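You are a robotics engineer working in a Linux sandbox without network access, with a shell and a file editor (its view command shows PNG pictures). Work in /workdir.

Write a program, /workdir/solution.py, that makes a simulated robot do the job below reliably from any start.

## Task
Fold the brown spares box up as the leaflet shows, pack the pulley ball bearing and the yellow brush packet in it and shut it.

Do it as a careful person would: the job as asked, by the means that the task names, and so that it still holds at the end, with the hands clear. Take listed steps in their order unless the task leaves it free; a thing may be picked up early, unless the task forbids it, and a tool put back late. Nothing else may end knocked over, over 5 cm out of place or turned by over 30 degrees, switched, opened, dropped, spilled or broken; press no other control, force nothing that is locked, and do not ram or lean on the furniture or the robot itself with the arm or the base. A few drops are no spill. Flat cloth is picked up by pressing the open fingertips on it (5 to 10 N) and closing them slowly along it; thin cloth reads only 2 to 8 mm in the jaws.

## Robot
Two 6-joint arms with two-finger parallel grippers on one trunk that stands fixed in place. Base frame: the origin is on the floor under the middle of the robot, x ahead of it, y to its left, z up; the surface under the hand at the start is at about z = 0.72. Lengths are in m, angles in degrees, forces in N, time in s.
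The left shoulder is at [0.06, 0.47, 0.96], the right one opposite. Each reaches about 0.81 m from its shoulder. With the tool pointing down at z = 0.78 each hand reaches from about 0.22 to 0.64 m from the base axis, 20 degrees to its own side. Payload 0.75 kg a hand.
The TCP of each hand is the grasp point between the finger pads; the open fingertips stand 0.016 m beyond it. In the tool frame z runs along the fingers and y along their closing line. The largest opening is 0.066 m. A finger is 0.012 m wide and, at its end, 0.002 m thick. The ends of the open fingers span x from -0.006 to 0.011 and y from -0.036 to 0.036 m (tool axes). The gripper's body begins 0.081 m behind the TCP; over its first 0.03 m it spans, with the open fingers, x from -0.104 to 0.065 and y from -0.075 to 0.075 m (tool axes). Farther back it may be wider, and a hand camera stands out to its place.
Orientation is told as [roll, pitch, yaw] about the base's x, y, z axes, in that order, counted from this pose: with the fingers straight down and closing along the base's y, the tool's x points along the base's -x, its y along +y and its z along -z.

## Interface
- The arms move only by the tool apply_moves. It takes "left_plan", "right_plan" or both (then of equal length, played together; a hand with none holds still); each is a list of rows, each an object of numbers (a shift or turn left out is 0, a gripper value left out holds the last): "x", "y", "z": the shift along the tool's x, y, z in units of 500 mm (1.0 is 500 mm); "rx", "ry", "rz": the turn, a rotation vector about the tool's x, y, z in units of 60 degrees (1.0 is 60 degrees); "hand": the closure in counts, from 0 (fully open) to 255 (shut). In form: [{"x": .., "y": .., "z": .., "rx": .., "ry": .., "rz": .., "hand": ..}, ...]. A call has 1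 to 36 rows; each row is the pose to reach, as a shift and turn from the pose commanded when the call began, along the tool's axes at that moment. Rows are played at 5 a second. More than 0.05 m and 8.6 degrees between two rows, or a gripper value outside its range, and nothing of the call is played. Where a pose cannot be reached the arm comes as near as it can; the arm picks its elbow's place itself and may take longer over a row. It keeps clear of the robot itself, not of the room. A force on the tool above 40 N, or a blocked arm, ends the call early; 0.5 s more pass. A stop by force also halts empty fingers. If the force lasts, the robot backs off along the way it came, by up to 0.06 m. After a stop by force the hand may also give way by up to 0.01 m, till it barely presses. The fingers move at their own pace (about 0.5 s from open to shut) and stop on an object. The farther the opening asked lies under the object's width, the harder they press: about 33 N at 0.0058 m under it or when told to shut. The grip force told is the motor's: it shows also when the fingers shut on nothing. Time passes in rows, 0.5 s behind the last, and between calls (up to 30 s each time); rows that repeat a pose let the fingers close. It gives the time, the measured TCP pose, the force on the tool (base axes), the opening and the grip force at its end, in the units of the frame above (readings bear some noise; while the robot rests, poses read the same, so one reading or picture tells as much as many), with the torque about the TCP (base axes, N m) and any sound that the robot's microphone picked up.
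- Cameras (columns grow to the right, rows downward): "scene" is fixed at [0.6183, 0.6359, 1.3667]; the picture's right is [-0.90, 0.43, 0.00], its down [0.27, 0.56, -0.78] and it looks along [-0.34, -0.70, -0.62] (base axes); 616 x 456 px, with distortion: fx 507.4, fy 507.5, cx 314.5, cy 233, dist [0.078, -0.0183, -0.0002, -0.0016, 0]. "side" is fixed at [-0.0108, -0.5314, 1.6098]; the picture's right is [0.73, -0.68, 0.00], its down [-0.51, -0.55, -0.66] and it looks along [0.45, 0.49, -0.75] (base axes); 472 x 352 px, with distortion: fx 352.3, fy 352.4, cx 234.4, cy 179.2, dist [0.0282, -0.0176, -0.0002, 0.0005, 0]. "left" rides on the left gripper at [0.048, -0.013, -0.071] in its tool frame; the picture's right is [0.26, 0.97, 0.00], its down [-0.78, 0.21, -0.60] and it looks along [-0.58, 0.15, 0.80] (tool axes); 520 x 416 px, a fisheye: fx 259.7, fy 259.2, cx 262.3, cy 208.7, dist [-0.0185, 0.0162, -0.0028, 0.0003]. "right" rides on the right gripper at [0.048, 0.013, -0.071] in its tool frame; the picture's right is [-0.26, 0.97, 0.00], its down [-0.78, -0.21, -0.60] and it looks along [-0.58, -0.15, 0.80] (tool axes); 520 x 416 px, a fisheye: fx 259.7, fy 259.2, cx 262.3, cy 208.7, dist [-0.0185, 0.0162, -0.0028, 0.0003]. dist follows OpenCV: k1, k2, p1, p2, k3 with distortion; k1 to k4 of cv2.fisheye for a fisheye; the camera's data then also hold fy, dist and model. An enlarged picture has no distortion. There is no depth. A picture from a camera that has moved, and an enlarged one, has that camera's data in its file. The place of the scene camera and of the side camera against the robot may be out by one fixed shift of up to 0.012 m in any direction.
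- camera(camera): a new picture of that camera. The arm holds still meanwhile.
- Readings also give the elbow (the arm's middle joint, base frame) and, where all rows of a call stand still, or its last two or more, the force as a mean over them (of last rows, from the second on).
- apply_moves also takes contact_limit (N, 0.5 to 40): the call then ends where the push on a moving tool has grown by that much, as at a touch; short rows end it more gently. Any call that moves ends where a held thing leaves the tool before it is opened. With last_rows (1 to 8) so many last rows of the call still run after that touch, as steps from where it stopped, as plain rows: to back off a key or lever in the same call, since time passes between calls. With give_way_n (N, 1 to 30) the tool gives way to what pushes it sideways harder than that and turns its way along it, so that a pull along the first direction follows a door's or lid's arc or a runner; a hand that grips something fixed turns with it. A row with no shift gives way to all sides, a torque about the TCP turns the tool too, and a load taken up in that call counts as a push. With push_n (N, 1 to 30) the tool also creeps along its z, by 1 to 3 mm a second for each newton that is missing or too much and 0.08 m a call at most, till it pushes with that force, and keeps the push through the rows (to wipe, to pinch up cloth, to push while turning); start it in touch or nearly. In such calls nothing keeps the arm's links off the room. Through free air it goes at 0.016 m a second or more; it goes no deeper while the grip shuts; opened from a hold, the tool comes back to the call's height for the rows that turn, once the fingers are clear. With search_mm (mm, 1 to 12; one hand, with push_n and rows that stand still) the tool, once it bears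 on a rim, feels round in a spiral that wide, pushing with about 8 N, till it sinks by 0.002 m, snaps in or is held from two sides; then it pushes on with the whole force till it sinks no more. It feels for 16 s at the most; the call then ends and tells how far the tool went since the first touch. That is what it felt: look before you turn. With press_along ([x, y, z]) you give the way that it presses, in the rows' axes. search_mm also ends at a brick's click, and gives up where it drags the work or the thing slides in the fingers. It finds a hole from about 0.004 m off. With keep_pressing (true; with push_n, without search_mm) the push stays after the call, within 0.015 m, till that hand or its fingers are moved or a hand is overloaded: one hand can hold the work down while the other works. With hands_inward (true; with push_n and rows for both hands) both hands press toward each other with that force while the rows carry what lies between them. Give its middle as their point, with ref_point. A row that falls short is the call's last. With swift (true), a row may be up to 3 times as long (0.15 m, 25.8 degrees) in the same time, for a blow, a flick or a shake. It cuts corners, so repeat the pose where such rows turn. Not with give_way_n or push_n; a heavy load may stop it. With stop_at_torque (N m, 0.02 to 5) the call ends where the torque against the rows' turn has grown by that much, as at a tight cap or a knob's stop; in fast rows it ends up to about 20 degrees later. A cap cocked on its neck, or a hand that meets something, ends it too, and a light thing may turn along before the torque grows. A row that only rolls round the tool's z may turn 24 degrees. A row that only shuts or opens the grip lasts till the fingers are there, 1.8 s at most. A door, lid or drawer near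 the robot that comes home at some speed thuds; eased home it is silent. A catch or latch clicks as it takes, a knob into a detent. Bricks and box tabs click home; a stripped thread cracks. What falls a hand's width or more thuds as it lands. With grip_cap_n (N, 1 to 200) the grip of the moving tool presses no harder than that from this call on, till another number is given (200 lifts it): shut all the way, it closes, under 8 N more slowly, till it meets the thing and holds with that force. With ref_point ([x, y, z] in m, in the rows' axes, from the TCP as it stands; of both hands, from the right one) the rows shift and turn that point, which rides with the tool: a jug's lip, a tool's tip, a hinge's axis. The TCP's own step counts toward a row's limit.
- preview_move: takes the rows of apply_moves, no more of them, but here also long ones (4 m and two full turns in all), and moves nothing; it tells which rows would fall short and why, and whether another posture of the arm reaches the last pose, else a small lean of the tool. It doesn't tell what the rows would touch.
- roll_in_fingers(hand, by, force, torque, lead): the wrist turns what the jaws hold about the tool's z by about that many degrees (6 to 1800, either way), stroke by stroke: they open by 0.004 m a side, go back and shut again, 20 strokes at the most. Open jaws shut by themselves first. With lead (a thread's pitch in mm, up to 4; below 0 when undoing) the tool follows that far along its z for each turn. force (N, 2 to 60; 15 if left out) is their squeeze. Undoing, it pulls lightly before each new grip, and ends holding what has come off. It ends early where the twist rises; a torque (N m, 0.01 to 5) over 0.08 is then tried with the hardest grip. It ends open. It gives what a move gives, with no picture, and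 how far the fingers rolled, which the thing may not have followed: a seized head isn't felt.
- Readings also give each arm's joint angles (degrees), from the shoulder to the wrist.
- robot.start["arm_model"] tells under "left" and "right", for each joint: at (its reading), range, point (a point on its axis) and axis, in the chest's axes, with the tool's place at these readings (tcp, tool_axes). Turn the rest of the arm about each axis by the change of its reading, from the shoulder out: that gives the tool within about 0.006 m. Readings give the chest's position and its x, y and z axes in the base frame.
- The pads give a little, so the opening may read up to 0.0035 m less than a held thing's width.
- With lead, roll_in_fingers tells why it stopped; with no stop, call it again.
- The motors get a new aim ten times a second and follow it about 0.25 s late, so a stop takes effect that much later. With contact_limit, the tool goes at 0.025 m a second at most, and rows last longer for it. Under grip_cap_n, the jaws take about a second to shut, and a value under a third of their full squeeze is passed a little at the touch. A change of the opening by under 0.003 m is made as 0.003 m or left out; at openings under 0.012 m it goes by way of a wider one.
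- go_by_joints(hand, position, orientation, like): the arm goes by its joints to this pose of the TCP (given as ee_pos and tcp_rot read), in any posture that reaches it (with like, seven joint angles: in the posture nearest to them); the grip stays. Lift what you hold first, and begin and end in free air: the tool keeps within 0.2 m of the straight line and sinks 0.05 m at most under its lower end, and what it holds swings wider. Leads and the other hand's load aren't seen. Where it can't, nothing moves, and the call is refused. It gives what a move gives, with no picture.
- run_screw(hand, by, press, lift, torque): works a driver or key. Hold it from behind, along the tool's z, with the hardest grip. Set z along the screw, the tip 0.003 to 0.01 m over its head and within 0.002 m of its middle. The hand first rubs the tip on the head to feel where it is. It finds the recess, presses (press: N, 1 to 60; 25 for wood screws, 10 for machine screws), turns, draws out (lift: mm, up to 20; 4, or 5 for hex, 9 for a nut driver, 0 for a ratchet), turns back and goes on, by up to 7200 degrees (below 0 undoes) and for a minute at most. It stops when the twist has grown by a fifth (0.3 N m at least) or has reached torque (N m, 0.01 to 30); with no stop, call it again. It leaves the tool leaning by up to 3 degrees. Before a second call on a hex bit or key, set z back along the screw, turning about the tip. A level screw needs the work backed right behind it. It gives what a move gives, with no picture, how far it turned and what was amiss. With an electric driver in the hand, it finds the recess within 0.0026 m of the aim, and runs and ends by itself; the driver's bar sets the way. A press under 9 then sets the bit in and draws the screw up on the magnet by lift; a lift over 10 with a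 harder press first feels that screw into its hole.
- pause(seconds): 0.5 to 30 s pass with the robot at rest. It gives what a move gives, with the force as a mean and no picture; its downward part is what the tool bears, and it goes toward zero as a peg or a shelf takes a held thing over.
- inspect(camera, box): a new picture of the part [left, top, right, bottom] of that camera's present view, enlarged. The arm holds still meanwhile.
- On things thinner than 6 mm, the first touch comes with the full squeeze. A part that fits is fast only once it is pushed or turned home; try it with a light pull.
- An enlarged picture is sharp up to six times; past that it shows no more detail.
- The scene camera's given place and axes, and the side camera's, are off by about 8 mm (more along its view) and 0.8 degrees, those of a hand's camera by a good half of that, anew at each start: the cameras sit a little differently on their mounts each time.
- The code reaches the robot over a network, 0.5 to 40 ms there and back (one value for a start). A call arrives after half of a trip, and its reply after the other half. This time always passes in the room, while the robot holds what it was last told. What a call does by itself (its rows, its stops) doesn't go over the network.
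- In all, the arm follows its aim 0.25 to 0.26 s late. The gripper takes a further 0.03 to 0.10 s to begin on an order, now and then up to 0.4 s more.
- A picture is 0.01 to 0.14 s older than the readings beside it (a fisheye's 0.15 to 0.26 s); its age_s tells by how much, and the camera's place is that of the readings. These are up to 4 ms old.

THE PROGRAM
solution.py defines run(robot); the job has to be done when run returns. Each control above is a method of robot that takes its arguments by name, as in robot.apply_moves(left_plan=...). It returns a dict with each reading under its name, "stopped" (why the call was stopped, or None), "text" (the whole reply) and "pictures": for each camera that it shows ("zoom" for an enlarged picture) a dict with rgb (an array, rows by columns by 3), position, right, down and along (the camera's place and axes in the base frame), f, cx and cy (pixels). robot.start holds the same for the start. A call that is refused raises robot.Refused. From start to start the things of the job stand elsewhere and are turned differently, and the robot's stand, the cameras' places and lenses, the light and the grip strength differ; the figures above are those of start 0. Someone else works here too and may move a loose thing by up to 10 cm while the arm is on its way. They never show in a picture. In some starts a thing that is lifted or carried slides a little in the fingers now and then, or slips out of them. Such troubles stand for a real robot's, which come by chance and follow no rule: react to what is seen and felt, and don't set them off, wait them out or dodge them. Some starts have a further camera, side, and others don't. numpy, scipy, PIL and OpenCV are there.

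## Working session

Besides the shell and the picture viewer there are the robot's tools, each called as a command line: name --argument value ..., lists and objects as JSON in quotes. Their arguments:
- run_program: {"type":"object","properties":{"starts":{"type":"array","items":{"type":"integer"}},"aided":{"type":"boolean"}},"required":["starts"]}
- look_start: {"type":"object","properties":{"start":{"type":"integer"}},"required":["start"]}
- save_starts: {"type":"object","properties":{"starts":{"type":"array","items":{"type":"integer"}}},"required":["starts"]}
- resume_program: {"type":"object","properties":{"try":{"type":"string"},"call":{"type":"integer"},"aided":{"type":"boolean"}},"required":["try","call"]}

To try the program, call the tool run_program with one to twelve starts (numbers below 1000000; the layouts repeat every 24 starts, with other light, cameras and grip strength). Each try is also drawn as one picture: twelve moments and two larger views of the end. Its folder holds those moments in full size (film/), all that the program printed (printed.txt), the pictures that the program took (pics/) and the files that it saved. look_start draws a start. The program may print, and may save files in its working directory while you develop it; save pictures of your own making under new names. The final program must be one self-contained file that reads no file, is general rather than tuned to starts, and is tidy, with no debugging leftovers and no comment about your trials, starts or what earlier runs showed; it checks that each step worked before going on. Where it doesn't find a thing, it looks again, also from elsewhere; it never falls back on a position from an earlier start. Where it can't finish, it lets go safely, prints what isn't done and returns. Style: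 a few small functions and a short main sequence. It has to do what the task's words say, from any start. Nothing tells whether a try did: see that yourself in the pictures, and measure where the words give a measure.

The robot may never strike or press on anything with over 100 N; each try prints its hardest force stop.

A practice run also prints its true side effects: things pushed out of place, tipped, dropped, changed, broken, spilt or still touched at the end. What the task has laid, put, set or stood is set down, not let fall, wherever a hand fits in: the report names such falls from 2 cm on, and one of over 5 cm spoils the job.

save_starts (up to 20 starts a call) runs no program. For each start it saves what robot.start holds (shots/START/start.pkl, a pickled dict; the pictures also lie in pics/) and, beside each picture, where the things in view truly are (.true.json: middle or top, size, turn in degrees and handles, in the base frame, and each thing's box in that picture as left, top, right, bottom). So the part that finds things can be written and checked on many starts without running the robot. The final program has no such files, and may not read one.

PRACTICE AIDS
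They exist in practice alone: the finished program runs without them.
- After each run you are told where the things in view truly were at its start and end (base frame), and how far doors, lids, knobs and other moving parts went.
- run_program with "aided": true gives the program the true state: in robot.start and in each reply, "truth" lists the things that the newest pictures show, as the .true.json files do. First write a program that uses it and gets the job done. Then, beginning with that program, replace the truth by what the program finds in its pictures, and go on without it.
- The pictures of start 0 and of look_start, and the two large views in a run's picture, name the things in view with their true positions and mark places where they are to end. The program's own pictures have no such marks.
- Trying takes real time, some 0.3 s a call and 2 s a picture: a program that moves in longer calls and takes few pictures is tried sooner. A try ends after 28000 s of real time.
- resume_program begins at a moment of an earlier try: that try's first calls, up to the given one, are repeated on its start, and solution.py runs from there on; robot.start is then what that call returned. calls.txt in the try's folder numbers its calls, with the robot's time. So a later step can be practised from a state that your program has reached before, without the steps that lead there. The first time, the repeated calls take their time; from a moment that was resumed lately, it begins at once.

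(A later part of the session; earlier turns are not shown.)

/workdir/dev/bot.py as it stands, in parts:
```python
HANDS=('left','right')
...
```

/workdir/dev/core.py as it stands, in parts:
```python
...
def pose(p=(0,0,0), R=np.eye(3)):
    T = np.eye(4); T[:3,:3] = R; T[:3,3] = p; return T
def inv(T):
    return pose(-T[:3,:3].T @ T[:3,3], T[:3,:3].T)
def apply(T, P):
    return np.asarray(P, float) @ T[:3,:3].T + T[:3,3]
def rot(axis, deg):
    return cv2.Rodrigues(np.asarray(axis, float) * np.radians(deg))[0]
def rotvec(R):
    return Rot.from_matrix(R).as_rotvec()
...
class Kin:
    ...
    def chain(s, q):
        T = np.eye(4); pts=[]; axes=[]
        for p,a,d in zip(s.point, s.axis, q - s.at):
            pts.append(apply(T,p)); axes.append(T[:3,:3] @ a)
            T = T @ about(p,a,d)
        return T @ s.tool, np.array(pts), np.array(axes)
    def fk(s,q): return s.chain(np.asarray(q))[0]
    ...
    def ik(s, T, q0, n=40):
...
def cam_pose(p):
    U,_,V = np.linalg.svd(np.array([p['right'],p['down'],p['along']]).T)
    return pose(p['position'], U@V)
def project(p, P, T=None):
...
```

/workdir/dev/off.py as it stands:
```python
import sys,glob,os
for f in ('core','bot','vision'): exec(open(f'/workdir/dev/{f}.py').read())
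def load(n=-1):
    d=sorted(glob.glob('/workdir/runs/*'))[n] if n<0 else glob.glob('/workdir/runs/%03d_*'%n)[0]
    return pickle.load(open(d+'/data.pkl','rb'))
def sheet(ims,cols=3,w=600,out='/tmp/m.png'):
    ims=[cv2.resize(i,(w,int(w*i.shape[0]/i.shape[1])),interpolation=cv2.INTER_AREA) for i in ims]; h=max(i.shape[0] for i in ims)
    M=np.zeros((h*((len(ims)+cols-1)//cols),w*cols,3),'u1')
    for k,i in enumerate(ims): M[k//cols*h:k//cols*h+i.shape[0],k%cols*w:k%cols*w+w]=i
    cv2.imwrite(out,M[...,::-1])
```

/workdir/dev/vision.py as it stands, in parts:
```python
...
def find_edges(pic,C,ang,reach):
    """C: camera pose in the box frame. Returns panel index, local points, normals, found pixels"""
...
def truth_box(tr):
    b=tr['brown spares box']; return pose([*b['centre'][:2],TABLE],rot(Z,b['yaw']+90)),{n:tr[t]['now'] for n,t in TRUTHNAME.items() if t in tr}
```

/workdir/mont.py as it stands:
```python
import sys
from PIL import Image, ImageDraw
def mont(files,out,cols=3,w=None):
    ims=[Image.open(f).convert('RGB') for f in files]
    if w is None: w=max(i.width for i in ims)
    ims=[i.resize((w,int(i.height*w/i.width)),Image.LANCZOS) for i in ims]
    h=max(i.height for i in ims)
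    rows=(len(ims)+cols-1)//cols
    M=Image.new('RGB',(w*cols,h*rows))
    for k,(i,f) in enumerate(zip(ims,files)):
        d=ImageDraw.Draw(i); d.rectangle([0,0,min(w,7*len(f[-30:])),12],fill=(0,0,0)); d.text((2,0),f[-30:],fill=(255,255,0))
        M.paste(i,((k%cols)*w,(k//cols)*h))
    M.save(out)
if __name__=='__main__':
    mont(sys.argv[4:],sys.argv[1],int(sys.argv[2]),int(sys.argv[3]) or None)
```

```bash
cd /workdir; python mont.py /tmp/m.png 3 600 runs/003_start1/pics/00[1-5]_zoom.png runs/005_start3/pics/003_zoom.png; python - <<'E'
import json,glob
seen={}
for f in sorted(glob.glob('/workdir/shots/*/pics/*.true.json')):
    for t in json.load(open(f))['things']:
        if t['name'] not in seen: seen[t['name']]=t
for k,t in seen.items(): print(k,{a:b for a,b in t.items() if a not in('name','box','centre','axis','pivot')})
E
```

```text
brown spares box {'size': [0.163, 0.123, 0.003], 'yaw': -81.0, 'tilt': 0, 'foot_top_z': [0.72, 0.723]}
pulley ball bearing {'size': [0.052, 0.052, 0.022], 'yaw': -49.0, 'tilt': 0, 'foot_top_z': [0.72, 0.742]}
brown spares box inside {'top': [0.344, 0.021, 0.723], 'size': [0.136, 0.086], 'yaw': -81.0}
yellow brush packet {'size': [0.056, 0.038, 0.022], 'yaw': -34.0, 'tilt': 0, 'foot_top_z': [0.72, 0.742]}
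brown spares box right side {'moves': 'turns', 'now': 0.0, 'shut_open': [90.0, 0.0]}
brown spares box right back ear {'handles': [[0.454, -0.059, 0.721]], 'moves': 'turns', 'now': 0.0, 'shut_open': [90.0, 0.0]}
brown spares box left back ear {'handles': [[0.423, 0.128, 0.721]], 'moves': 'turns', 'now': 0.0, 'shut_open': [90.0, 0.0]}
brown spares box right front ear {'handles': [[0.259, -0.091, 0.721]], 'moves': 'turns', 'now': -0.0, 'shut_open': [90.0, 0.0]}
brown spares box left side {'moves': 'turns', 'now': 0.0, 'shut_open': [90.0, 0.0]}
brown spares box right lid wing {'handles': [[0.525, -0.05, 0.721]], 'moves': 'turns', 'now': 0.0, 'shut_open': [90.0, 0.0]}
brown spares box left lid wing {'handles': [[0.492, 0.147, 0.721]], 'moves': 'turns', 'now': 0.0, 'shut_open': [90.0, 0.0]}
brown spares box back wall {'moves': 'turns', 'now': -0.0, 'shut_open': [90.0, 0.0]}
brown spares box left front ear {'handles': [[0.228, 0.096, 0.721]], 'moves': 'turns', 'now': -0.0, 'shut_open': [90.0, 0.0]}
brown spares box front wall {'moves': 'turns', 'now': -0.0, 'shut_open': [90.0, 0.0]}
brown spares box lid {'moves': 'turns', 'now': -0.0, 'shut_open': [90.0, 0.0]}
brown spares box wall top {'moves': 'turns', 'now': -0.0, 'shut_open': [90.0, 0.0]}
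brown spares box inner wall {'handles': [[0.227, -0.041, 0.721]], 'moves': 'turns', 'now': 0.0, 'shut_open': [90.0, 0.0]}
brown spares box lid flap {'handles': [[0.495, -0.032, 0.721]], 'moves': 'turns', 'now': 0.0, 'shut_open': [90.0, 0.0]}
leaflet {'size': [0.42, 0.193, 0.265], 'yaw': -91.0, 'tilt': 0, 'foot_top_z': [0.72, 0.985]}
```

View /tmp/m.png

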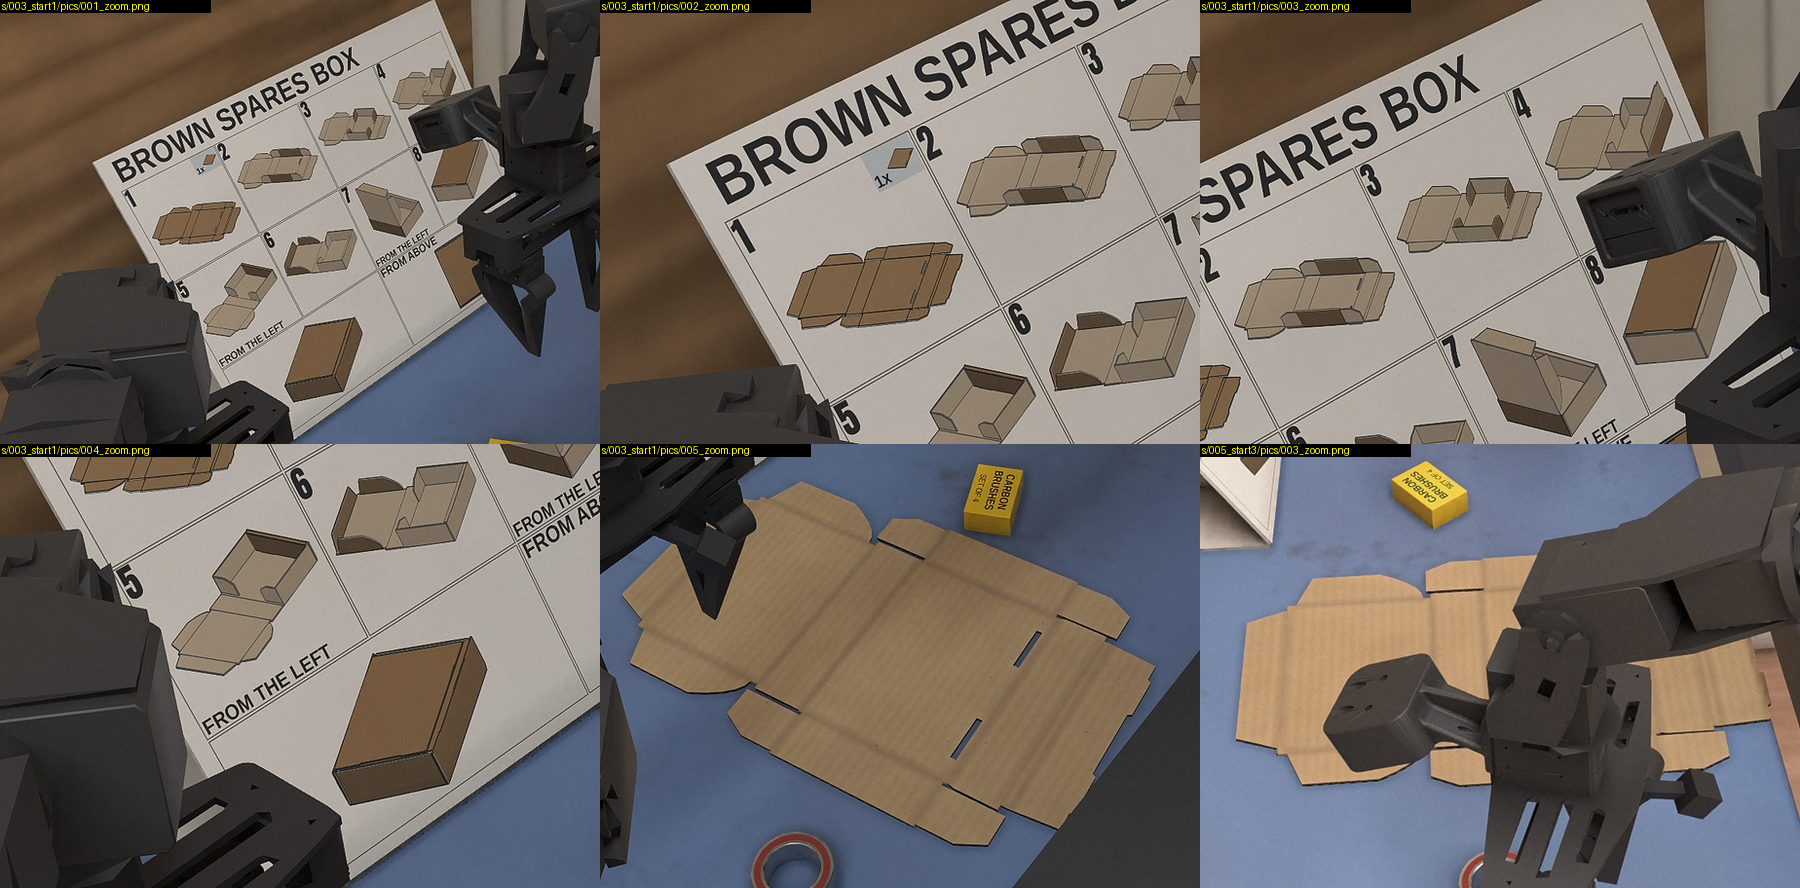

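```bash
cd /workdir; cp /tmp/cal.pkl dev/cal.pkl; cat > /tmp/a.py <<'E'
exec(open('/workdir/dev/off.py').read())
cal=pickle.load(open('/tmp/cal.pkl','rb'))
d=load(5); kin={h:Kin(d['start'],h) for h in HANDS}
pickle.dump(kin,open('/tmp/kin_x.pkl','wb'))
print(len(cal)); print(cal[0])
print(d['pics'][5].keys())
for h,q,Tr,Tt,n,sd in cal:
    F=kin[h].fk(q)
    print(h,q.round(0),'n',n,'dp',((Tt[:3,3]-Tr[:3,3])*1000).round(1),'dr',np.degrees(rotvec(Tt[:3,:3]@Tr[:3,:3].T)).round(1),(sd[:3]*1000).round(1))
print(d['start']['arm_model'])
E
python /tmp/a.py
```

```text
32
('left', array([ 58.9,  29.7,  78.8,   1. ,  60.6, -87.6]), array([[ 0.83069971,  0.55051813,  0.08287207,  0.3272    ],
       [ 0.55610499, -0.81353678, -0.17001515,  0.0208    ],
       [-0.02617695,  0.1873171 , -0.98195065,  0.8999    ],
       [ 0.        ,  0.        ,  0.        ,  1.        ]]), array([[ 0.8484629 ,  0.52135896,  0.09107985,  0.32900098],
       [ 0.52917147, -0.83261836, -0.16347546,  0.02190448],
       [-0.00939464,  0.18689972, -0.98233407,  0.8954647 ],
       [ 0.        ,  0.        ,  0.        ,  1.        ]]), 131, array([0.00267211, 0.00268669, 0.00174442, 0.00970924, 0.0059351 , 0.00459861]))
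dict_keys(['position', 'right', 'down', 'along', 'f', 'cx', 'cy', 'fy', 'dist', 'model', 'age_s', 'rgb', 'cam', 'tag', 'read', 'q', 'cmd', 'truth', 'opening'])
left [ 59.  30.  79.   1.  61. -88.] n 131 dp [ 1.8  1.1 -4.4] dr [ 0.5 -0.8 -1.8] [2.7 2.7 1.7]
left [ 46.  48.  78.  20.  25. -23.] n 84 dp [-0.5 -2.5 -3.7] dr [ 0.8 -1.4 -2. ] [0.7 0.7 0.8]
left [56. 43. 68.  1. 71. 12.] n 129 dp [ 3.6  1.3 -3. ] dr [ 0.9 -2.  -1.7] [1.  1.2 0.9]
left [ 63.  37.  77. -13.  53. -45.] n 147 dp [ 3.1 -0.5 -2.6] dr [ 0.4 -1.2 -2.1] [0.9 0.9 0.6]
left [48. 54. 44.  4. 67. 75.] n 104 dp [ 1.   1.4 -4. ] dr [ 1.9 -2.2 -1.1] [2.5 3.4 1.2]
left [ 52.  54.  51.   6.  59. -85.] n 125 dp [ 0.6 -0.8 -3.2] dr [ 1.1 -0.8 -1.7] [1.  1.5 1. ]
left [ 67.  41.  92. -54.  40. 151.] n 95 dp [ 2.  -3.5  1.1] dr [ 1.9 -1.9 -1.2] [1.2 2.2 1.7]
left [ 70.  31.  89. -49.  44.  57.] n 128 dp [ 2.8 -2.3  0.7] dr [ 0.7 -2.5 -2. ] [1.3 2.2 1. ]
left [ 60.  28.  91. -27.  24.  37.] n 107 dp [ 0.8 -2.2 -1.8] dr [ 0.9 -2.2 -1.8] [2.2 3.2 1.3]
left [51. 46. 55. 16. 66. -2.] n 134 dp [ 1.5  0.5 -4.8] dr [ 0.9 -1.9 -1.3] [1.  2.  0.8]
left [ 57.  61.  31. -10.  57.  57.] n 76 dp [ 1.8 -0.3 -1.7] dr [ 1.3 -2.2 -1. ] [2.7 4.8 2.3]
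left [  36.   36.   78.   47.   51. -170.] n 113 dp [-3.9 -1.3 -6.8] dr [ 1.1 -0.3 -2.4] [1.1 1.6 2.2]
left [ 50.  36.  77.  34.  36. -95.] n 84 dp [-2.9 -2.2 -5.9] dr [ 0.5 -1.2 -2.2] [3.1 3.6 2.9]
left [ 70.  44.  85. -43.  47. 116.] n 107 dp [ 2.9 -1.9  0.1] dr [ 1.5 -2.4 -1.9] [0.8 1.5 0.6]
left [55. 38. 94. 16. 29. 44.] n 133 dp [ 0.3  0.3 -4.3] dr [ 1.3 -1.9 -2. ] [1.6 0.9 0.7]
left [ 60.  61.  41.  -9.  62. 113.] n 110 dp [ 2.1 -0.3 -2.6] dr [ 2.3 -2.  -1. ] [0.6 1.  1. ]
right [54. 39. 73.  6. 62. 30.] n 129 dp [ 1.4 -3.7  8.9] dr [-3.2 -2.2 -0.5] [1.  2.1 0.4]
right [52. 39. 74. 16. 47.  0.] n 105 dp [-2.3 -5.4  7.2] dr [-2.7 -1.6 -0.2] [1.1 2.5 1. ]
right [ 50.  55.  55.  14.  60. -61.] n 64 dp [ 0.3 -4.1  7.5] dr [-2.2 -1.8 -0.4] [3.2 3.3 1.9]
right [ 53.  36.  77. -15.  60. 134.] n 102 dp [-0.2 -0.2 11.4] dr [-2.4 -1.7 -0.9] [2.2 2.2 0.8]
right [ 38.  46.  72.  23.  50. -35.] n 91 dp [-2.4 -4.6  5.6] dr [-2.8 -1.   0.2] [1.8 2.  1.8]
right [ 43.  49.  55.  31.  54. -89.] n 79 dp [-2.8 -5.2  1.4] dr [-2.  -0.6 -0.3] [2.4 4.  2.9]
right [50. 54. 55.  7. 63. 25.] n 107 dp [ 0.2 -3.8  9.1] dr [-3.2 -2.  -0.6] [0.6 2.1 0.4]
right [ 46.  32.  80.   1.  66. -94.] n 147 dp [ 1.1 -2.3  9.3] dr [-1.9 -2.3 -0.7] [1.1 1.8 1.7]
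right [ 51.  40.  85.  30.  41. -35.] n 74 dp [-2.2 -3.6  4.9] dr [-2.6 -1.4  0.7] [1.4 1.2 0.8]
right [ 58.  24.  99.   0.  32. -83.] n 116 dp [-2.6 -2.   7.4] dr [-1.1 -1.4  0.4] [2.  2.4 1. ]
right [  48.   57.   51.   16.   57. -120.] n 73 dp [-1.7 -1.8  1.1] dr [-0.8 -0.4  0.2] [1.4 2.5 4.9]
right [ 51.  53.  58.  -2.  68. -22.] n 96 dp [ 2.2 -1.3 11. ] dr [-2.4 -2.9 -0.4] [0.9 1.6 0.7]
right [ 51.  36.  75.   4.  58. -56.] n 103 dp [-0.5 -2.8  8.7] dr [-2.  -2.4 -0.7] [1.8 2.  0.9]
right [ 54.  36.  70. -21.  58. 108.] n 102 dp [-3.8 -0.6 12. ] dr [-2.1 -2.2 -1.2] [3.4 4.9 1.3]
right [ 65.  38.  83. -52.  39.  28.] n 82 dp [-5.2  2.9 12.7] dr [-0.1 -2.7  0.2] [2.5 4.4 3.9]
right [ 48.  48.  75.  42.  42. -77.] n 75 dp [-4.1 -4.5  3.2] dr [-2.1 -0.8  0.5] [1.6 1.4 1.3]
{'left': {'at': [52.62, 19.67, 0.0, 73.57, 0.01, 87.81, 52.3], 'range': [[-175.0, 175.0], [-104.0, 70.0], [0.0, 0.0], [2.0, 178.0], [-175.0, 175.0], [-105.0, 126.0], [-175.0, 175.0]], 'point': [[0.06, 0.47, -0.048], [0.06, 0.47, 0.0], [0.06, 0.47, 0.0], [0.1553, 0.3452, 0.2625], [0.2766, 0.1865, 0.2511], [0.3372, 0.1072, 0.2455], [0.336, 0.1087, 0.1408]], 'axis': [[0.0, 0.0, -1.0], [0.7946, 0.6071, 0.0], [0.0, 0.0, 0.0], [0.7946, 0.6071, 0.0], [-0.6061, 0.7934, 0.0565], [0.7946, 0.6071, -0.0002], [0.0113, -0.0144, 0.9998]], 'slides': [False, False, False, False, False, False, False], 'tcp': [0.335, 0.1101, 0.0458], 'tool_axes': [[-0.9999, 0.0047, 0.0105], [0.0049, 0.9999, 0.0144], [-0.0105, 0.0144, -0.9998]]}, 'right': {'at': [41.91, 13.23, 0.0, 89.37, 0.2, 78.23, 41.62], 'range': [[-175.0, 175.0], [-104.0, 70.0], [0.0, 0.0], [2.0, 178.0], [-175.0, 175.0], [-105.0, 126.0], [-175.0, 175.0]], 'point': [[0.06, -0.47, -0.048], [0.06, -0.47, 0.0], [0.06, -0.47, 0.0], [0.1542, -0.3854, 0.2784], [0.2995, -0.255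, 0.2348], [0.3721, -0.1899, 0.213], [0.3707, -0.1906, 0.1082]], 'axis': [[0.0, 0.0, 1.0], [-0.668, 0.7442, 0.0], [0.0, 0.0, 0.0], [-0.668, 0.7442, 0.0], [0.7263, 0.6519, -0.2182], [-0.6674, 0.7447, 0.0034], [-0.0131, -0.0071, -0.9999]], 'slides': [False, False, False, False, False, False, False], 'tcp': [0.3696, -0.1913, 0.0132], 'tool_axes': [[-0.9999, -0.0035, 0.0123], [-0.0036, 1.0, -0.0071], [-0.0123, -0.0071, -0.9999]]}}
```

```bash
cd /workdir; cat > /tmp/a.py <<'E'
exec(open('/workdir/dev/off.py').read())
d=load(5); kin={h:Kin(d['start'],h) for h in HANDS}
obs=[]
for p in d['pics']:
    h=p['cam']
    if h not in HANDS or p.get('model')!='fisheye': continue
    B,ang=truth_box(p['truth'])
    if any(abs(a)>0.5 for a in ang.values()): continue
    C0=inv(B)@cam_pose(p)
    f=fit(p,C0,{},reaches=(30,20,12,7,4),sig=(0.012,4))
    idx,loc,n,uv=find_edges(p,f['C'],{},3)
    r=((project(p,loc,f['C'])-uv)*n).sum(1); k=np.abs(r)<1
    if k.sum()<50: continue
    obs.append(dict(h=h,q=p['q'][h],read=p['read'][h],cmd=p['cmd'][h],mount=inv(p['read'][h])@cam_pose(p),pic={a:b for a,b in p.items() if a in('f','fy','cx','cy','dist','model')},P=loc[k],n=n[k],uv=uv[k],B=B,C=f['C'],rms=r[k].std()))
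    print(h,k.sum(),r[k].std().round(2),B[:2,3], (obs[-1]['mount'][:3,3]*1000).round(1), ((kin[h].fk(p['q'][h])-p['read'][h])[:3,3]*1000).round(1),np.degrees(rotvec(kin[h].fk(p['q'][h])[:3,:3]@p['read'][h][:3,:3].T)).round(2))
pickle.dump((kin,obs),open('dev/obs5.pkl','wb'))
E
python /tmp/a.py
```

```text
left 131 0.21 [ 0.324 -0.033] [ 47.6 -13.3 -71.7] [ 0.1 -0.1 -0.2] [-0.02 -0.06 -0.01]
left 84 0.24 [ 0.324 -0.033] [ 48.  -13.3 -71.3] [ 0.3  0.  -0.1] [0.04 0.01 0.03]
left 129 0.19 [ 0.324 -0.033] [ 48.4 -13.4 -71.4] [ 0.1 -0.2  0.3] [-0.   -0.06 -0.04]
left 147 0.22 [ 0.324 -0.033] [ 47.7 -13.2 -71.9] [-0.2 -0.2  0.1] [-0.04  0.02 -0.09]
left 104 0.19 [ 0.324 -0.033] [ 48.7 -12.9 -71.5] [ 0.4 -0.1 -0.2] [ 0.   -0.04  0.04]
left 124 0.28 [ 0.324 -0.033] [ 47.3 -12.8 -71.1] [-0.2 -0.3 -0.5] [ 0.02  0.02 -0.09]
left 98 0.19 [ 0.324 -0.033] [ 48.2 -12.7 -71.7] [ 0.1 -0.2  0.2] [-0.09 -0.   -0.02]
left 128 0.14 [ 0.324 -0.033] [ 48.  -13.3 -71.9] [-0.1 -0.1 -0.4] [-0.07  0.05 -0.  ]
left 107 0.13 [ 0.324 -0.033] [ 48.1 -13.4 -71.4] [-0.1  0.2 -0.5] [0.01 0.06 0.02]
left 134 0.15 [ 0.324 -0.033] [ 48.3 -13.2 -71. ] [ 0.2 -0.  -0.5] [ 0.03 -0.03 -0.07]
left 76 0.13 [ 0.324 -0.033] [ 48.5 -12.9 -71.7] [-0.5 -0.2  0. ] [ 0.03  0.03 -0.05]
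left 114 0.17 [ 0.324 -0.033] [ 47.1 -12.3 -71.2] [ 0.  -0.2  0.3] [-0.06  0.02 -0.01]
left 84 0.15 [ 0.324 -0.033] [ 47.5 -13.  -71.2] [ 0.1 -0.5  0.4] [-0.08 -0.05 -0.04]
left 107 0.16 [ 0.324 -0.033] [ 48.3 -12.7 -71.7] [ 0.3 -0.1  0.1] [-0.1   0.03  0.05]
left 133 0.24 [ 0.324 -0.033] [ 48.7 -13.1 -71.3] [ 0.3 -0.   0.1] [ 0.04 -0.03 -0.02]
left 107 0.26 [ 0.324 -0.033] [ 48.5 -12.3 -71.8] [-0.3 -0.6 -0.3] [-0.07  0.01 -0.04]
right 130 0.18 [ 0.324 -0.033] [ 48.1  13.6 -69.8] [-0.2 -0.1  0.2] [0.02 0.04 0.01]
right 105 0.2 [ 0.324 -0.033] [ 48.2  13.2 -69.3] [ 0.3 -0.4 -0.2] [-0.03  0.03 -0.03]
right 64 0.18 [ 0.324 -0.033] [ 47.8  12.7 -69.5] [-0.4 -0.2 -0.2] [-0.05 -0.01  0.03]
right 102 0.13 [ 0.324 -0.033] [ 49.4  12.6 -70. ] [-0.3 -0.2 -0.2] [-0.07 -0.06  0.03]
right 91 0.15 [ 0.324 -0.033] [ 48.1  13.3 -69.5] [-0.1 -0.7 -0.6] [-0.09  0.01 -0.02]
right 80 0.15 [ 0.324 -0.033] [ 48.2  12.8 -69.3] [-0.2 -0.5 -0.4] [-0.05  0.04  0.04]
right 106 0.22 [ 0.324 -0.033] [ 48.2  13.5 -69.4] [-0.1 -0.1  0. ] [-0.05 -0.01 -0.  ]
right 147 0.18 [ 0.324 -0.033] [ 47.7  12.  -69.4] [-0.4  0.  -0.3] [-0.06  0.03  0.07]
right 74 0.2 [ 0.324 -0.033] [ 47.6  12.7 -69.5] [ 0.3  0.2 -0.4] [ 0.   -0.05 -0.01]
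right 116 0.18 [ 0.324 -0.033] [ 47.9  12.3 -69.5] [ 0.2 -0.2  0.5] [ 0.01 -0.04 -0.03]
right 78 0.21 [ 0.324 -0.033] [ 48.3  12.2 -69.4] [ 0.4 -0.2  0.5] [ 0.05 -0.03  0.01]
right 97 0.23 [ 0.324 -0.033] [ 47.4  13.2 -69.7] [-0.4 -0.2 -0.7] [-0.05  0.1  -0.04]
right 102 0.21 [ 0.324 -0.033] [ 47.5  12.4 -69.5] [ 0.   0.1 -0. ] [-0.03 -0.07 -0.04]
right 102 0.14 [ 0.324 -0.033] [ 49.4  13.  -69.7] [-0.1 -0.6 -0.3] [-0.07 -0.04 -0.03]
right 82 0.16 [ 0.324 -0.033] [ 47.8  13.8 -70.1] [ 0.5 -0.   0.7] [ 0.09 -0.06 -0.1 ]
right 75 0.2 [ 0.324 -0.033] [ 48.1  12.6 -69.4] [ 0.1 -0.2 -0.2] [-0.02  0.05 -0.09]
left 92 0.17 [ 0.332 -0.047] [ 48.7 -12.6 -71.2] [-0.   0.2 -0.5] [ 0.06  0.08 -0.04]
left 123 0.15 [ 0.332 -0.047] [ 48.1 -13.5 -71.3] [ 0.1 -0.4  0.4] [-0.07 -0.03 -0.09]
left 124 0.17 [ 0.332 -0.047] [ 48.6 -12.7 -71.5] [-0.3 -0.  -0.1] [ 0.05  0.03 -0.05]
left 168 0.17 [ 0.332 -0.047] [ 48.3 -13.5 -71.4] [ 0.  -0.3  0.2] [-0.08 -0.02 -0.05]
```

```bash
cd /workdir; cat > /tmp/a.py <<'E'
exec(open('/workdir/dev/off.py').read())
kin,obs=pickle.load(open('dev/obs5.pkl','rb'))
obs=obs[:32]
def se3(x): return pose(x[:3],cv2.Rodrigues(np.asarray(x[3:6]))[0])
def grav(k,q):
    T,p,a=k.chain(q); c=apply(T,[0,0,-0.1]); arm=lambda j,c: np.cross(c-p[j],-Z)@a[j]
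    return np.array([0,arm(1,p[4])/0.4,arm(2,p[4])/0.3,arm(3,c)/0.1,arm(4,c)/0.1,0])
for h in HANDS:
  O=[o for o in obs if o['h']==h]; k=kin[h]
  M=pose(np.mean([o['mount'][:3,3] for o in O],0),Rot.from_matrix([o['mount'][:3,:3] for o in O]).mean().as_matrix())
  for o in O:
      o['q2']=k.ik(cam_pose(dict(position=(o['read']@o['mount'])[:3,3],right=(o['read']@o['mount'])[:3,0],down=(o['read']@o['mount'])[:3,1],along=(o['read']@o['mount'])[:3,2]))@inv(M),o['q'])[0]; o['g']=grav(k,o['q'])
      o['s']=np.sign(k.ik(o['cmd'],o['q'])[0]-o['q'])
  for model in('off','off+grav','off+sgn','off+scale','off+grav+sin'):
    def cam(x,o):
        dq=x[:6].copy()
        if 'grav' in model: dq+=x[15:21]*o['g']
        if 'sgn' in model: dq+=x[15:21]*np.sign(o['g'])
        if 'scale' in model: dq+=x[15:21]*(o['q']-[50,45,70,0,50,0])/60
        if 'sin' in model: dq+=x[21:27]*np.sin(np.radians(o['q']))+x[27:33]*np.cos(np.radians(o['q']))
        return inv(o['B']@se3([x[12]/1000,x[13]/1000,0,0,0,np.radians(x[14])]))@k.fk(o['q2']+dq)@M@se3(np.r_[x[6:9]/1000,np.radians(x[9:12])])
    S=np.r_[[2]*6,[4]*3,[.6]*3,.4,.4,.3,[1]*6,[.5]*12]
    def res(x): return np.concatenate([((project(o['pic'],o['P'],cam(x,o))-o['uv'])*o['n']).sum(1)/np.sqrt(len(o['P'])/6)/0.7 for o in O]+[x/S])
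    r=least_squares(res,np.zeros(33)); x=r.x
    px=[np.sqrt(np.mean((((project(o['pic'],o['P'],cam(x,o))-o['uv'])*o['n']).sum(1))**2)) for o in O]
    print(h,model,'px',np.round(px,1),'\n   ',x[:6].round(2),x[6:12].round(1),x[12:15].round(1),x[15:].round(2))
E
python /tmp/a.py
```

```text
left off px [0.4 0.4 0.5 0.4 0.3 0.3 0.5 0.4 0.4 0.2 0.2 0.4 0.4 0.4 0.5 0.6] 
    [ 0.35 -0.03  0.13 -1.89  0.31 -0.28] [ 0.1 -2.8  2.5 -0.9 -0.1 -0. ] [-0.5  0.6  0.4] [0. 0. 0. 0. 0. 0. 0. 0. 0. 0. 0. 0. 0. 0. 0. 0. 0. 0.]
left off+grav px [0.4 0.3 0.4 0.4 0.3 0.3 0.5 0.3 0.4 0.3 0.3 0.4 0.4 0.3 0.5 0.6] 
    [ 0.36  0.41 -0.11 -1.9   0.37 -0.25] [ 0.2 -2.2  1.9 -0.9 -0.1 -0. ] [-0.4  0.5  0.4] [-0.   -0.2   0.05 -0.17 -0.14  0.    0.    0.    0.    0.    0.    0.    0.    0.    0.    0.    0.    0.  ]
left off+sgn px [0.4 0.4 0.5 0.4 0.3 0.3 0.5 0.4 0.4 0.2 0.2 0.4 0.4 0.4 0.5 0.6] 
    [ 0.35 -0.03  0.11 -1.89  0.3  -0.28] [ 0.1 -2.8  2.6 -0.9 -0.1 -0. ] [-0.5  0.6  0.4] [ 0.   -0.01  0.03  0.    0.    0.    0.    0.    0.    0.    0.    0.    0.    0.    0.    0.    0.    0.  ]
left off+scale px [0.3 0.4 0.4 0.3 0.3 0.4 0.4 0.3 0.3 0.2 0.3 0.3 0.3 0.4 0.4 0.6] 
    [ 0.37  0.05  0.02 -1.89  0.3  -0.27] [ 0.3 -2.7  2.5 -0.9 -0.1 -0. ] [-0.2  0.2  0.4] [-0.07 -0.2  -0.07  0.04 -0.17 -0.01  0.    0.    0.    0.    0.    0.    0.    0.    0.    0.    0.    0.  ]
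left off+grav+sin px [0.3 0.4 0.3 0.3 0.3 0.4 0.3 0.2 0.2 0.2 0.2 0.4 0.3 0.3 0.4 0.4] 
    [ 0.47 -0.21 -0.32 -1.81  0.28 -0.28] [ 0.3 -1.8  1.2 -0.9 -0.1 -0. ] [-0.2  0.1  0.4] [ 0.    0.46  0.14  0.02 -0.29  0.   -0.09 -0.21 -0.09  0.19  0.06  0.03 -0.02  0.22 -0.24 -0.13  0.19  0.  ]
right off px [0.3 0.4 0.3 0.4 0.5 0.3 0.5 0.4 0.7 0.7 0.4 0.6 0.3 0.3 0.3 0.5] 
    [ 0.82 -0.02 -0.07 -3.42  0.72  2.4 ] [ 0.9  5.5 -7.1 -0.3 -0.7 -0.3] [-0.4 -0.8 -0. ] [0. 0. 0. 0. 0. 0. 0. 0. 0. 0. 0. 0. 0. 0. 0. 0. 0. 0.]
right off+grav px [0.4 0.4 0.3 0.4 0.4 0.3 0.4 0.3 0.7 0.2 0.4 0.4 0.3 0.3 0.3 0.4] 
    [ 0.84  0.81 -0.53 -3.42  0.88  2.37] [ 1.1  5.6 -7.5 -0.4 -0.7 -0.3] [-0.2 -0.3  0.1] [ 0.   -0.43  0.06  0.    0.2   0.    0.    0.    0.    0.    0.    0.    0.    0.    0.    0.    0.    0.  ]
right off+sgn px [0.3 0.4 0.3 0.4 0.5 0.3 0.5 0.4 0.7 0.7 0.4 0.6 0.3 0.3 0.3 0.5] 
    [ 0.82 -0.01 -0.06 -3.42  0.58  2.4 ] [ 0.9  5.5 -7.1 -0.3 -0.7 -0.3] [-0.4 -0.8 -0. ] [-0.   -0.   -0.01 -0.    0.14  0.    0.    0.    0.    0.    0.    0.    0.    0.    0.    0.    0.    0.  ]
right off+scale px [0.4 0.4 0.4 0.3 0.2 0.3 0.4 0.3 0.7 0.3 0.4 0.4 0.3 0.3 0.3 0.4] 
    [ 0.86  0.36 -0.58 -3.46  0.91  2.41] [ 1.1  6.1 -7.9 -0.3 -0.7 -0.3] [-0.1 -0.2  0.1] [-0.26 -0.19  0.09 -0.02  0.02 -0.01  0.    0.    0.    0.    0.    0.    0.    0.    0.    0.    0.    0.  ]
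right off+grav+sin px [0.4 0.4 0.4 0.3 0.2 0.3 0.4 0.2 0.6 0.3 0.3 0.4 0.3 0.2 0.2 0.4] 
    [ 0.83  0.65 -0.71 -3.34  0.79  2.38] [ 1.   6.  -7.9 -0.3 -0.7 -0.3] [-0.1 -0.2  0.2] [ 0.   -0.2   0.22 -0.13  0.26 -0.   -0.12 -0.03 -0.   -0.1   0.13 -0.03  0.22 -0.03 -0.17 -0.14 -0.06 -0.1 ]
```

```bash
cd /workdir; cat > /tmp/a.py <<'E'
exec(open('/workdir/dev/off.py').read())
kin,obs=pickle.load(open('dev/obs5.pkl','rb'))
obs=obs[:32]
def se3(x): return pose(x[:3],cv2.Rodrigues(np.asarray(x[3:6]))[0])
for h in HANDS:
  O=[o for o in obs if o['h']==h]; k=kin[h]
  M=pose(np.mean([o['mount'][:3,3] for o in O],0),Rot.from_matrix([o['mount'][:3,:3] for o in O]).mean().as_matrix())
  print(M)
  print(np.array([np.r_[(o['mount']-M)[:3,3]*1000,np.degrees(rotvec(o['mount'][:3,:3]@M[:3,:3].T)),o['read'][:3,:3]@(o['mount']-M)[:3,3]*1000] for o in O]).round(2))
  for src in('cam','read','q'):
    for o in O: o['q2']=o['q'] if src=='q' else k.ik(o['read'] if src=='read' else o['read']@o['mount']@inv(M),o['q'])[0]
    def cam(x,o): return inv(o['B']@se3([x[12]/1000,x[13]/1000,0,0,0,np.radians(x[14])]))@k.fk(o['q2']+x[:6])@M@se3(np.r_[x[6:9]/1000,np.radians(x[9:12])])
    S=np.r_[[2]*6,[4]*3,[.6]*3,.4,.4,.3]
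    def res(x): return np.concatenate([((project(o['pic'],o['P'],cam(x,o))-o['uv'])*o['n']).sum(1)/np.sqrt(len(o['P'])/6)/0.7 for o in O]+[x/S])
    r=least_squares(res,np.zeros(15)); x=r.x
    px=[np.sqrt(np.mean((((project(o['pic'],o['P'],cam(x,o))-o['uv'])*o['n']).sum(1))**2)) for o in O]
    print(h,src,'px',np.round(px,1),np.mean(px).round(3),'\n   ',x[:6].round(2),x[6:12].round(1),x[12:15].round(1))
d=load(5); p=d['pics'][8]; print({k:v for k,v in p.items() if k not in('rgb','truth')})
print(d['log'][20]['text'])
E
python /tmp/a.py
```

```text
[[ 0.25699405 -0.7757981  -0.5762737   0.04804885]
 [ 0.96641282  0.20595849  0.15371193 -0.0129918 ]
 [-0.00056096 -0.59642134  0.80267133 -0.07149088]
 [ 0.          0.          0.          1.        ]]
[[-0.42 -0.31 -0.24  0.04 -0.   -0.01 -0.54  0.06  0.19]
 [-0.04 -0.33  0.16 -0.05  0.07  0.01 -0.2  -0.3  -0.09]
 [ 0.34 -0.4   0.12 -0.02  0.02 -0.01 -0.52 -0.04 -0.11]
 [-0.36 -0.2  -0.39  0.11  0.01 -0.   -0.43 -0.2   0.31]
 [ 0.61  0.14 -0.04 -0.06 -0.04 -0.01 -0.6  -0.15 -0.  ]
 [-0.76  0.18  0.34  0.09 -0.01  0.02 -0.37 -0.74 -0.19]
 [ 0.19  0.26 -0.2  -0.03 -0.04  0.02 -0.37  0.07 -0.03]
 [-0.01 -0.3  -0.38 -0.    0.04 -0.01 -0.41 -0.15  0.2 ]
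 [ 0.01 -0.39  0.04  0.01  0.03  0.03 -0.25 -0.29 -0.04]
 [ 0.22 -0.21  0.48 -0.04 -0.01  0.   -0.32 -0.14 -0.44]
 [ 0.42  0.05 -0.17 -0.07  0.05  0.04 -0.44  0.1  -0.05]
 [-0.92  0.67  0.33  0.1  -0.07 -0.06 -0.92 -0.71  0.26]
 [-0.57 -0.01  0.26  0.09  0.03 -0.   -0.31 -0.54  0.08]
 [ 0.21  0.27 -0.21 -0.05  0.01  0.02 -0.35  0.21  0.03]
 [ 0.66 -0.12  0.16 -0.1  -0.03 -0.06 -0.65 -0.19 -0.15]
 [ 0.43  0.69 -0.27 -0.03 -0.06  0.03 -0.84  0.14  0.02]]
left cam px [0.4 0.4 0.5 0.4 0.3 0.3 0.5 0.4 0.4 0.2 0.2 0.4 0.4 0.4 0.5 0.6] 0.391 
    [ 0.35 -0.03  0.13 -1.89  0.31 -0.28] [ 0.1 -2.8  2.5 -0.9 -0.1 -0. ] [-0.5  0.6  0.4]
left read px [0.3 0.4 0.5 0.3 0.3 0.3 0.5 0.4 0.3 0.3 0.2 0.5 0.4 0.4 0.5 0.6] 0.393 
    [ 0.41 -0.04  0.17 -1.91  0.33 -0.26] [ 0.3 -2.6  2.7 -0.9 -0.1 -0. ] [-0.4  0.7  0.4]
left q px [0.3 0.4 0.4 0.4 0.5 0.6 0.4 0.4 0.4 0.4 0.2 0.4 1.  0.6 0.5 0.6] 0.459 
    [ 0.42 -0.11  0.25 -1.94  0.3  -0.3 ] [ 0.2 -2.8  3.1 -0.9 -0.1 -0. ] [-0.4  0.6  0.3]
[[-0.2552489  -0.77560348 -0.57731035  0.04810575]
 [ 0.96687504 -0.205254   -0.15173479  0.01287219]
 [-0.00080923 -0.59691711  0.8023025  -0.06957178]
 [ 0.          0.          0.          1.        ]]
[[-0.05  0.73 -0.2  -0.06  0.07  0.01 -0.22  0.66  0.3 ]
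 [ 0.07  0.29  0.25 -0.08  0.04  0.02 -0.23  0.26 -0.17]
 [-0.31 -0.18  0.03  0.04 -0.04 -0.05  0.09  0.34  0.07]
 [ 1.29 -0.28 -0.42  0.03  0.09 -0.03 -0.7   1.18  0.21]
 [ 0.02  0.48  0.09 -0.02  0.01 -0.02 -0.42  0.24 -0.  ]
 [ 0.07 -0.07  0.29 -0.04 -0.08  0.01  0.1   0.14 -0.25]
 [ 0.09  0.65  0.22  0.02  0.08 -0.   -0.32  0.61 -0.11]
 [-0.4  -0.88  0.13  0.02 -0.04 -0.02  0.28  0.93 -0.1 ]
 [-0.53 -0.19  0.02 -0.02 -0.04  0.01  0.4   0.38  0.13]
 [-0.19 -0.56  0.06  0.07 -0.04  0.    0.19  0.53  0.19]
 [ 0.2  -0.69  0.16  0.08 -0.1  -0.04  0.41  0.61  0.06]
 [-0.73  0.33 -0.17 -0.06 -0.03 -0.   -0.12  0.8   0.15]
 [-0.57 -0.43  0.07  0.04 -0.01 -0.    0.26  0.66  0.08]
 [ 1.27  0.12 -0.15  0.    0.11  0.03 -0.81  0.99 -0.14]
 [-0.27  0.91 -0.56  0.02 -0.02  0.05 -0.99  0.47  0.01]
 [ 0.04 -0.23  0.18 -0.05 -0.01  0.04  0.21  0.09 -0.18]]
right cam px [0.3 0.4 0.3 0.4 0.5 0.3 0.5 0.4 0.7 0.7 0.4 0.6 0.3 0.3 0.3 0.5] 0.426 
    [ 0.82 -0.02 -0.07 -3.42  0.72  2.4 ] [ 0.9  5.5 -7.1 -0.3 -0.7 -0.3] [-0.4 -0.8 -0. ]
right read px [0.3 0.4 0.4 0.3 0.7 0.3 0.4 0.4 0.8 0.8 0.4 0.8 0.4 0.3 0.3 0.5] 0.468 
    [ 0.91  0.17 -0.26 -3.41  0.72  2.39] [ 0.5  6.  -8.  -0.3 -0.7 -0.2] [-0.5 -0.9  0.1]
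right q px [0.3 0.4 0.6 0.5 0.9 0.3 0.5 0.4 0.7 0.9 0.5 1.4 0.3 0.4 0.7 0.5] 0.581 
    [ 0.8   0.07 -0.12 -3.26  0.63  2.48] [ 1.1  5.9 -7.9 -0.3 -0.7 -0.3] [-0.6 -0.9 -0.2]
{'position': array([0.4488, 0.0312, 0.8757]), 'right': array([ 0.8614, -0.4585,  0.2182]), 'down': array([-0.46  , -0.5224,  0.7181]), 'along': array([-0.2153, -0.719 , -0.6609]), 'f': 259.7, 'cx': 262.3, 'cy': 208.7, 'fy': 259.2, 'dist': array([-0.0185,  0.0162, -0.0028,  0.0003]), 'model': 'fisheye', 'age_s': 0.178, 'cam': 'left', 'tag': 'cal', 'read': {'left': array([[ 0.70198545,  0.70482199,  0.10218802,  0.4319    ],
       [ 0.70198545, -0.6605625 , -0.26622099, -0.0294    ],
       [-0.12013684,  0.25861776, -0.95848004,  0.8165    ],
       [ 0.        ,  0.        ,  0.        ,  1.        ]]), 'right': array([[-0.86676472, -0.49848774, -0.01512943,  0.2982    ],
       [-0.49841182,  0.86689675, -0.00869981, -0.3007    ],
       [ 0.01745241, -0.        , -0.9998477 ,  0.9439    ],
       [ 0.        ,  0.        ,  0.        ,  1.        ]])}, 'q': {'left': array([ 51.8,  54.4,  50.8,   5.6,  59.1, -84.6]), 'right': array([ 35.4,  -7.2, 121.1,   0.1,  67.1,   5.4])}, 'cmd': {'left': array([[ 0.70812852,  0.69769237,  0.10853278,  0.4322989 ],
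       [ 0.69513897, -0.66190826, -0.2804626 , -0.03272272],
       [-0.12383787,  0.27404893, -0.95370927,  0.82343386],
       [ 0.        ,  0.        ,  0.        ,  1.        ]]), 'right': array([[-0.8660254, -0.5      ,  0.       ,  0.3      ],
       [-0.5      ,  0.8660254,  0.       , -0.3      ],
       [ 0.       ,  0.       , -1.       ,  0.95     ],
       [ 0.       ,  0.       ,  0.       ,  1.       ]])}, 'opening': {'left': 0.0659, 'right': 0.0659}}
clock: 65.6
left_ee_pos: [0.3014, 0.2979, 0.9453]
left_tcp_rot: [0.1, 1.0, -29.9]
left_force: [6.5, -6.1, -1.2]
left_mean force: [7.21, -5.66, -1.24]
left_moment: [-0.16, -0.14, 0.06]
left_opening: 0.0659
left_gripper_force: 0.1
left_joint angles: [35.4, -6.6, 0.0, 120.1, 0.0, 67.5, 5.5]
left_elbow: [0.0798, 0.456, 1.265]
right_ee_pos: [0.3646, -0.0258, 0.8494]
right_tcp_rot: [8.5, -3.0, 21.0]
right_force: [-6.9, -10.4, 1.7]
right_mean force: [-7.09, -9.77, 0.58]
right_moment: [-0.09, 0.03, 0.04]
right_opening: 0.0659
right_gripper_force: 0.0
right_joint angles: [53.5, 38.8, 0.0, 72.6, 6.4, 61.7, 29.5]
right_elbow: [0.1999, -0.2819, 1.1559]
right joints allow a turn about the tool's z of: [140.0, -200.0]
chest position: [-0.0, -0.0, 0.9599]
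chest axes: [[1.0, 0.0, 0.0], [0.0, 1.0, 0.0], [0.0, 0.0, 1.0]]
```

```bash
cd /workdir; cat > dev/layouts.py <<'E'
exec(open('/workdir/dev/off.py').read())
ims=[]; U=np.full((560,500,3),255,'u1')
px=lambda P:np.round(np.c_[250-np.asarray(P)[:,1]*500,480-np.asarray(P)[:,0]*500]).astype('i4')
def rect(t): 
    c=np.array(t['centre']); s=t['size']; return apply(pose(c,rot(Z,t['yaw'])),[[a*s[0]/2,b*s[1]/2,0] for a,b in((1,1),(1,-1),(-1,-1),(-1,1))])
ALL={}
for s in range(24):
    tr={}
    for f in glob.glob(f'shots/{s}/pics/*.true.json'):
        for t in json.load(open(f))['things']: tr[t['name'].replace('brown spares box ','')]=t
    ALL[s]=tr
    im=np.full((480,500,3),255,'u1')
    for g in np.arange(0,1,.1): cv2.polylines(im,[px([[g,-.5],[g,.5]]),px([[0,g-.5],[1,g-.5]])],0,(225,225,225))
    cv2.polylines(im,[px([[.19,-.5],[.19,.5]])],0,(0,0,0))
    B,_=truth_box(tr)
    for n,(_,_,_,poly) in PANELS.items(): cv2.polylines(im,[px(apply(B,np.c_[np.array(poly)/1000,np.zeros(len(poly))]))],1,(160,100,20))
    for n,t in tr.items():
        if 'size' in t and 'centre' in t and n!='brown spares box':
            col={'l':(0,0,255),'p':(255,0,0),'y':(200,200,0)}.get(n[0],(0,200,0))
            cv2.polylines(im,[px(rect(t))],1,col,2); cv2.polylines(U,[px(rect(t))],1,col,1)
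    cv2.putText(im,str(s),(5,400),0,1,(0,0,0),2); ims.append(im[20:420])
for g in np.arange(0,1,.1): cv2.polylines(U,[px([[g,-.5],[g,.5]]),px([[0,g-.5],[1,g-.5]])],0,(200,200,200))
pickle.dump(ALL,open('dev/all.pkl','wb'))
sheet(ims+[U[20:420]],5,380)
print({n for tr in ALL.values() for n in tr})
E
python dev/layouts.py
```

```text
{'yellow brush packet', 'leaflet', 'lid', 'left lid wing', 'left front ear', 'back wall', 'inside', 'wall top', 'right back ear', 'inner wall', 'right front ear', 'left back ear', 'left side', 'front wall', 'right side', 'pulley ball bearing', 'brown spares box', 'right lid wing', 'lid flap'}
```

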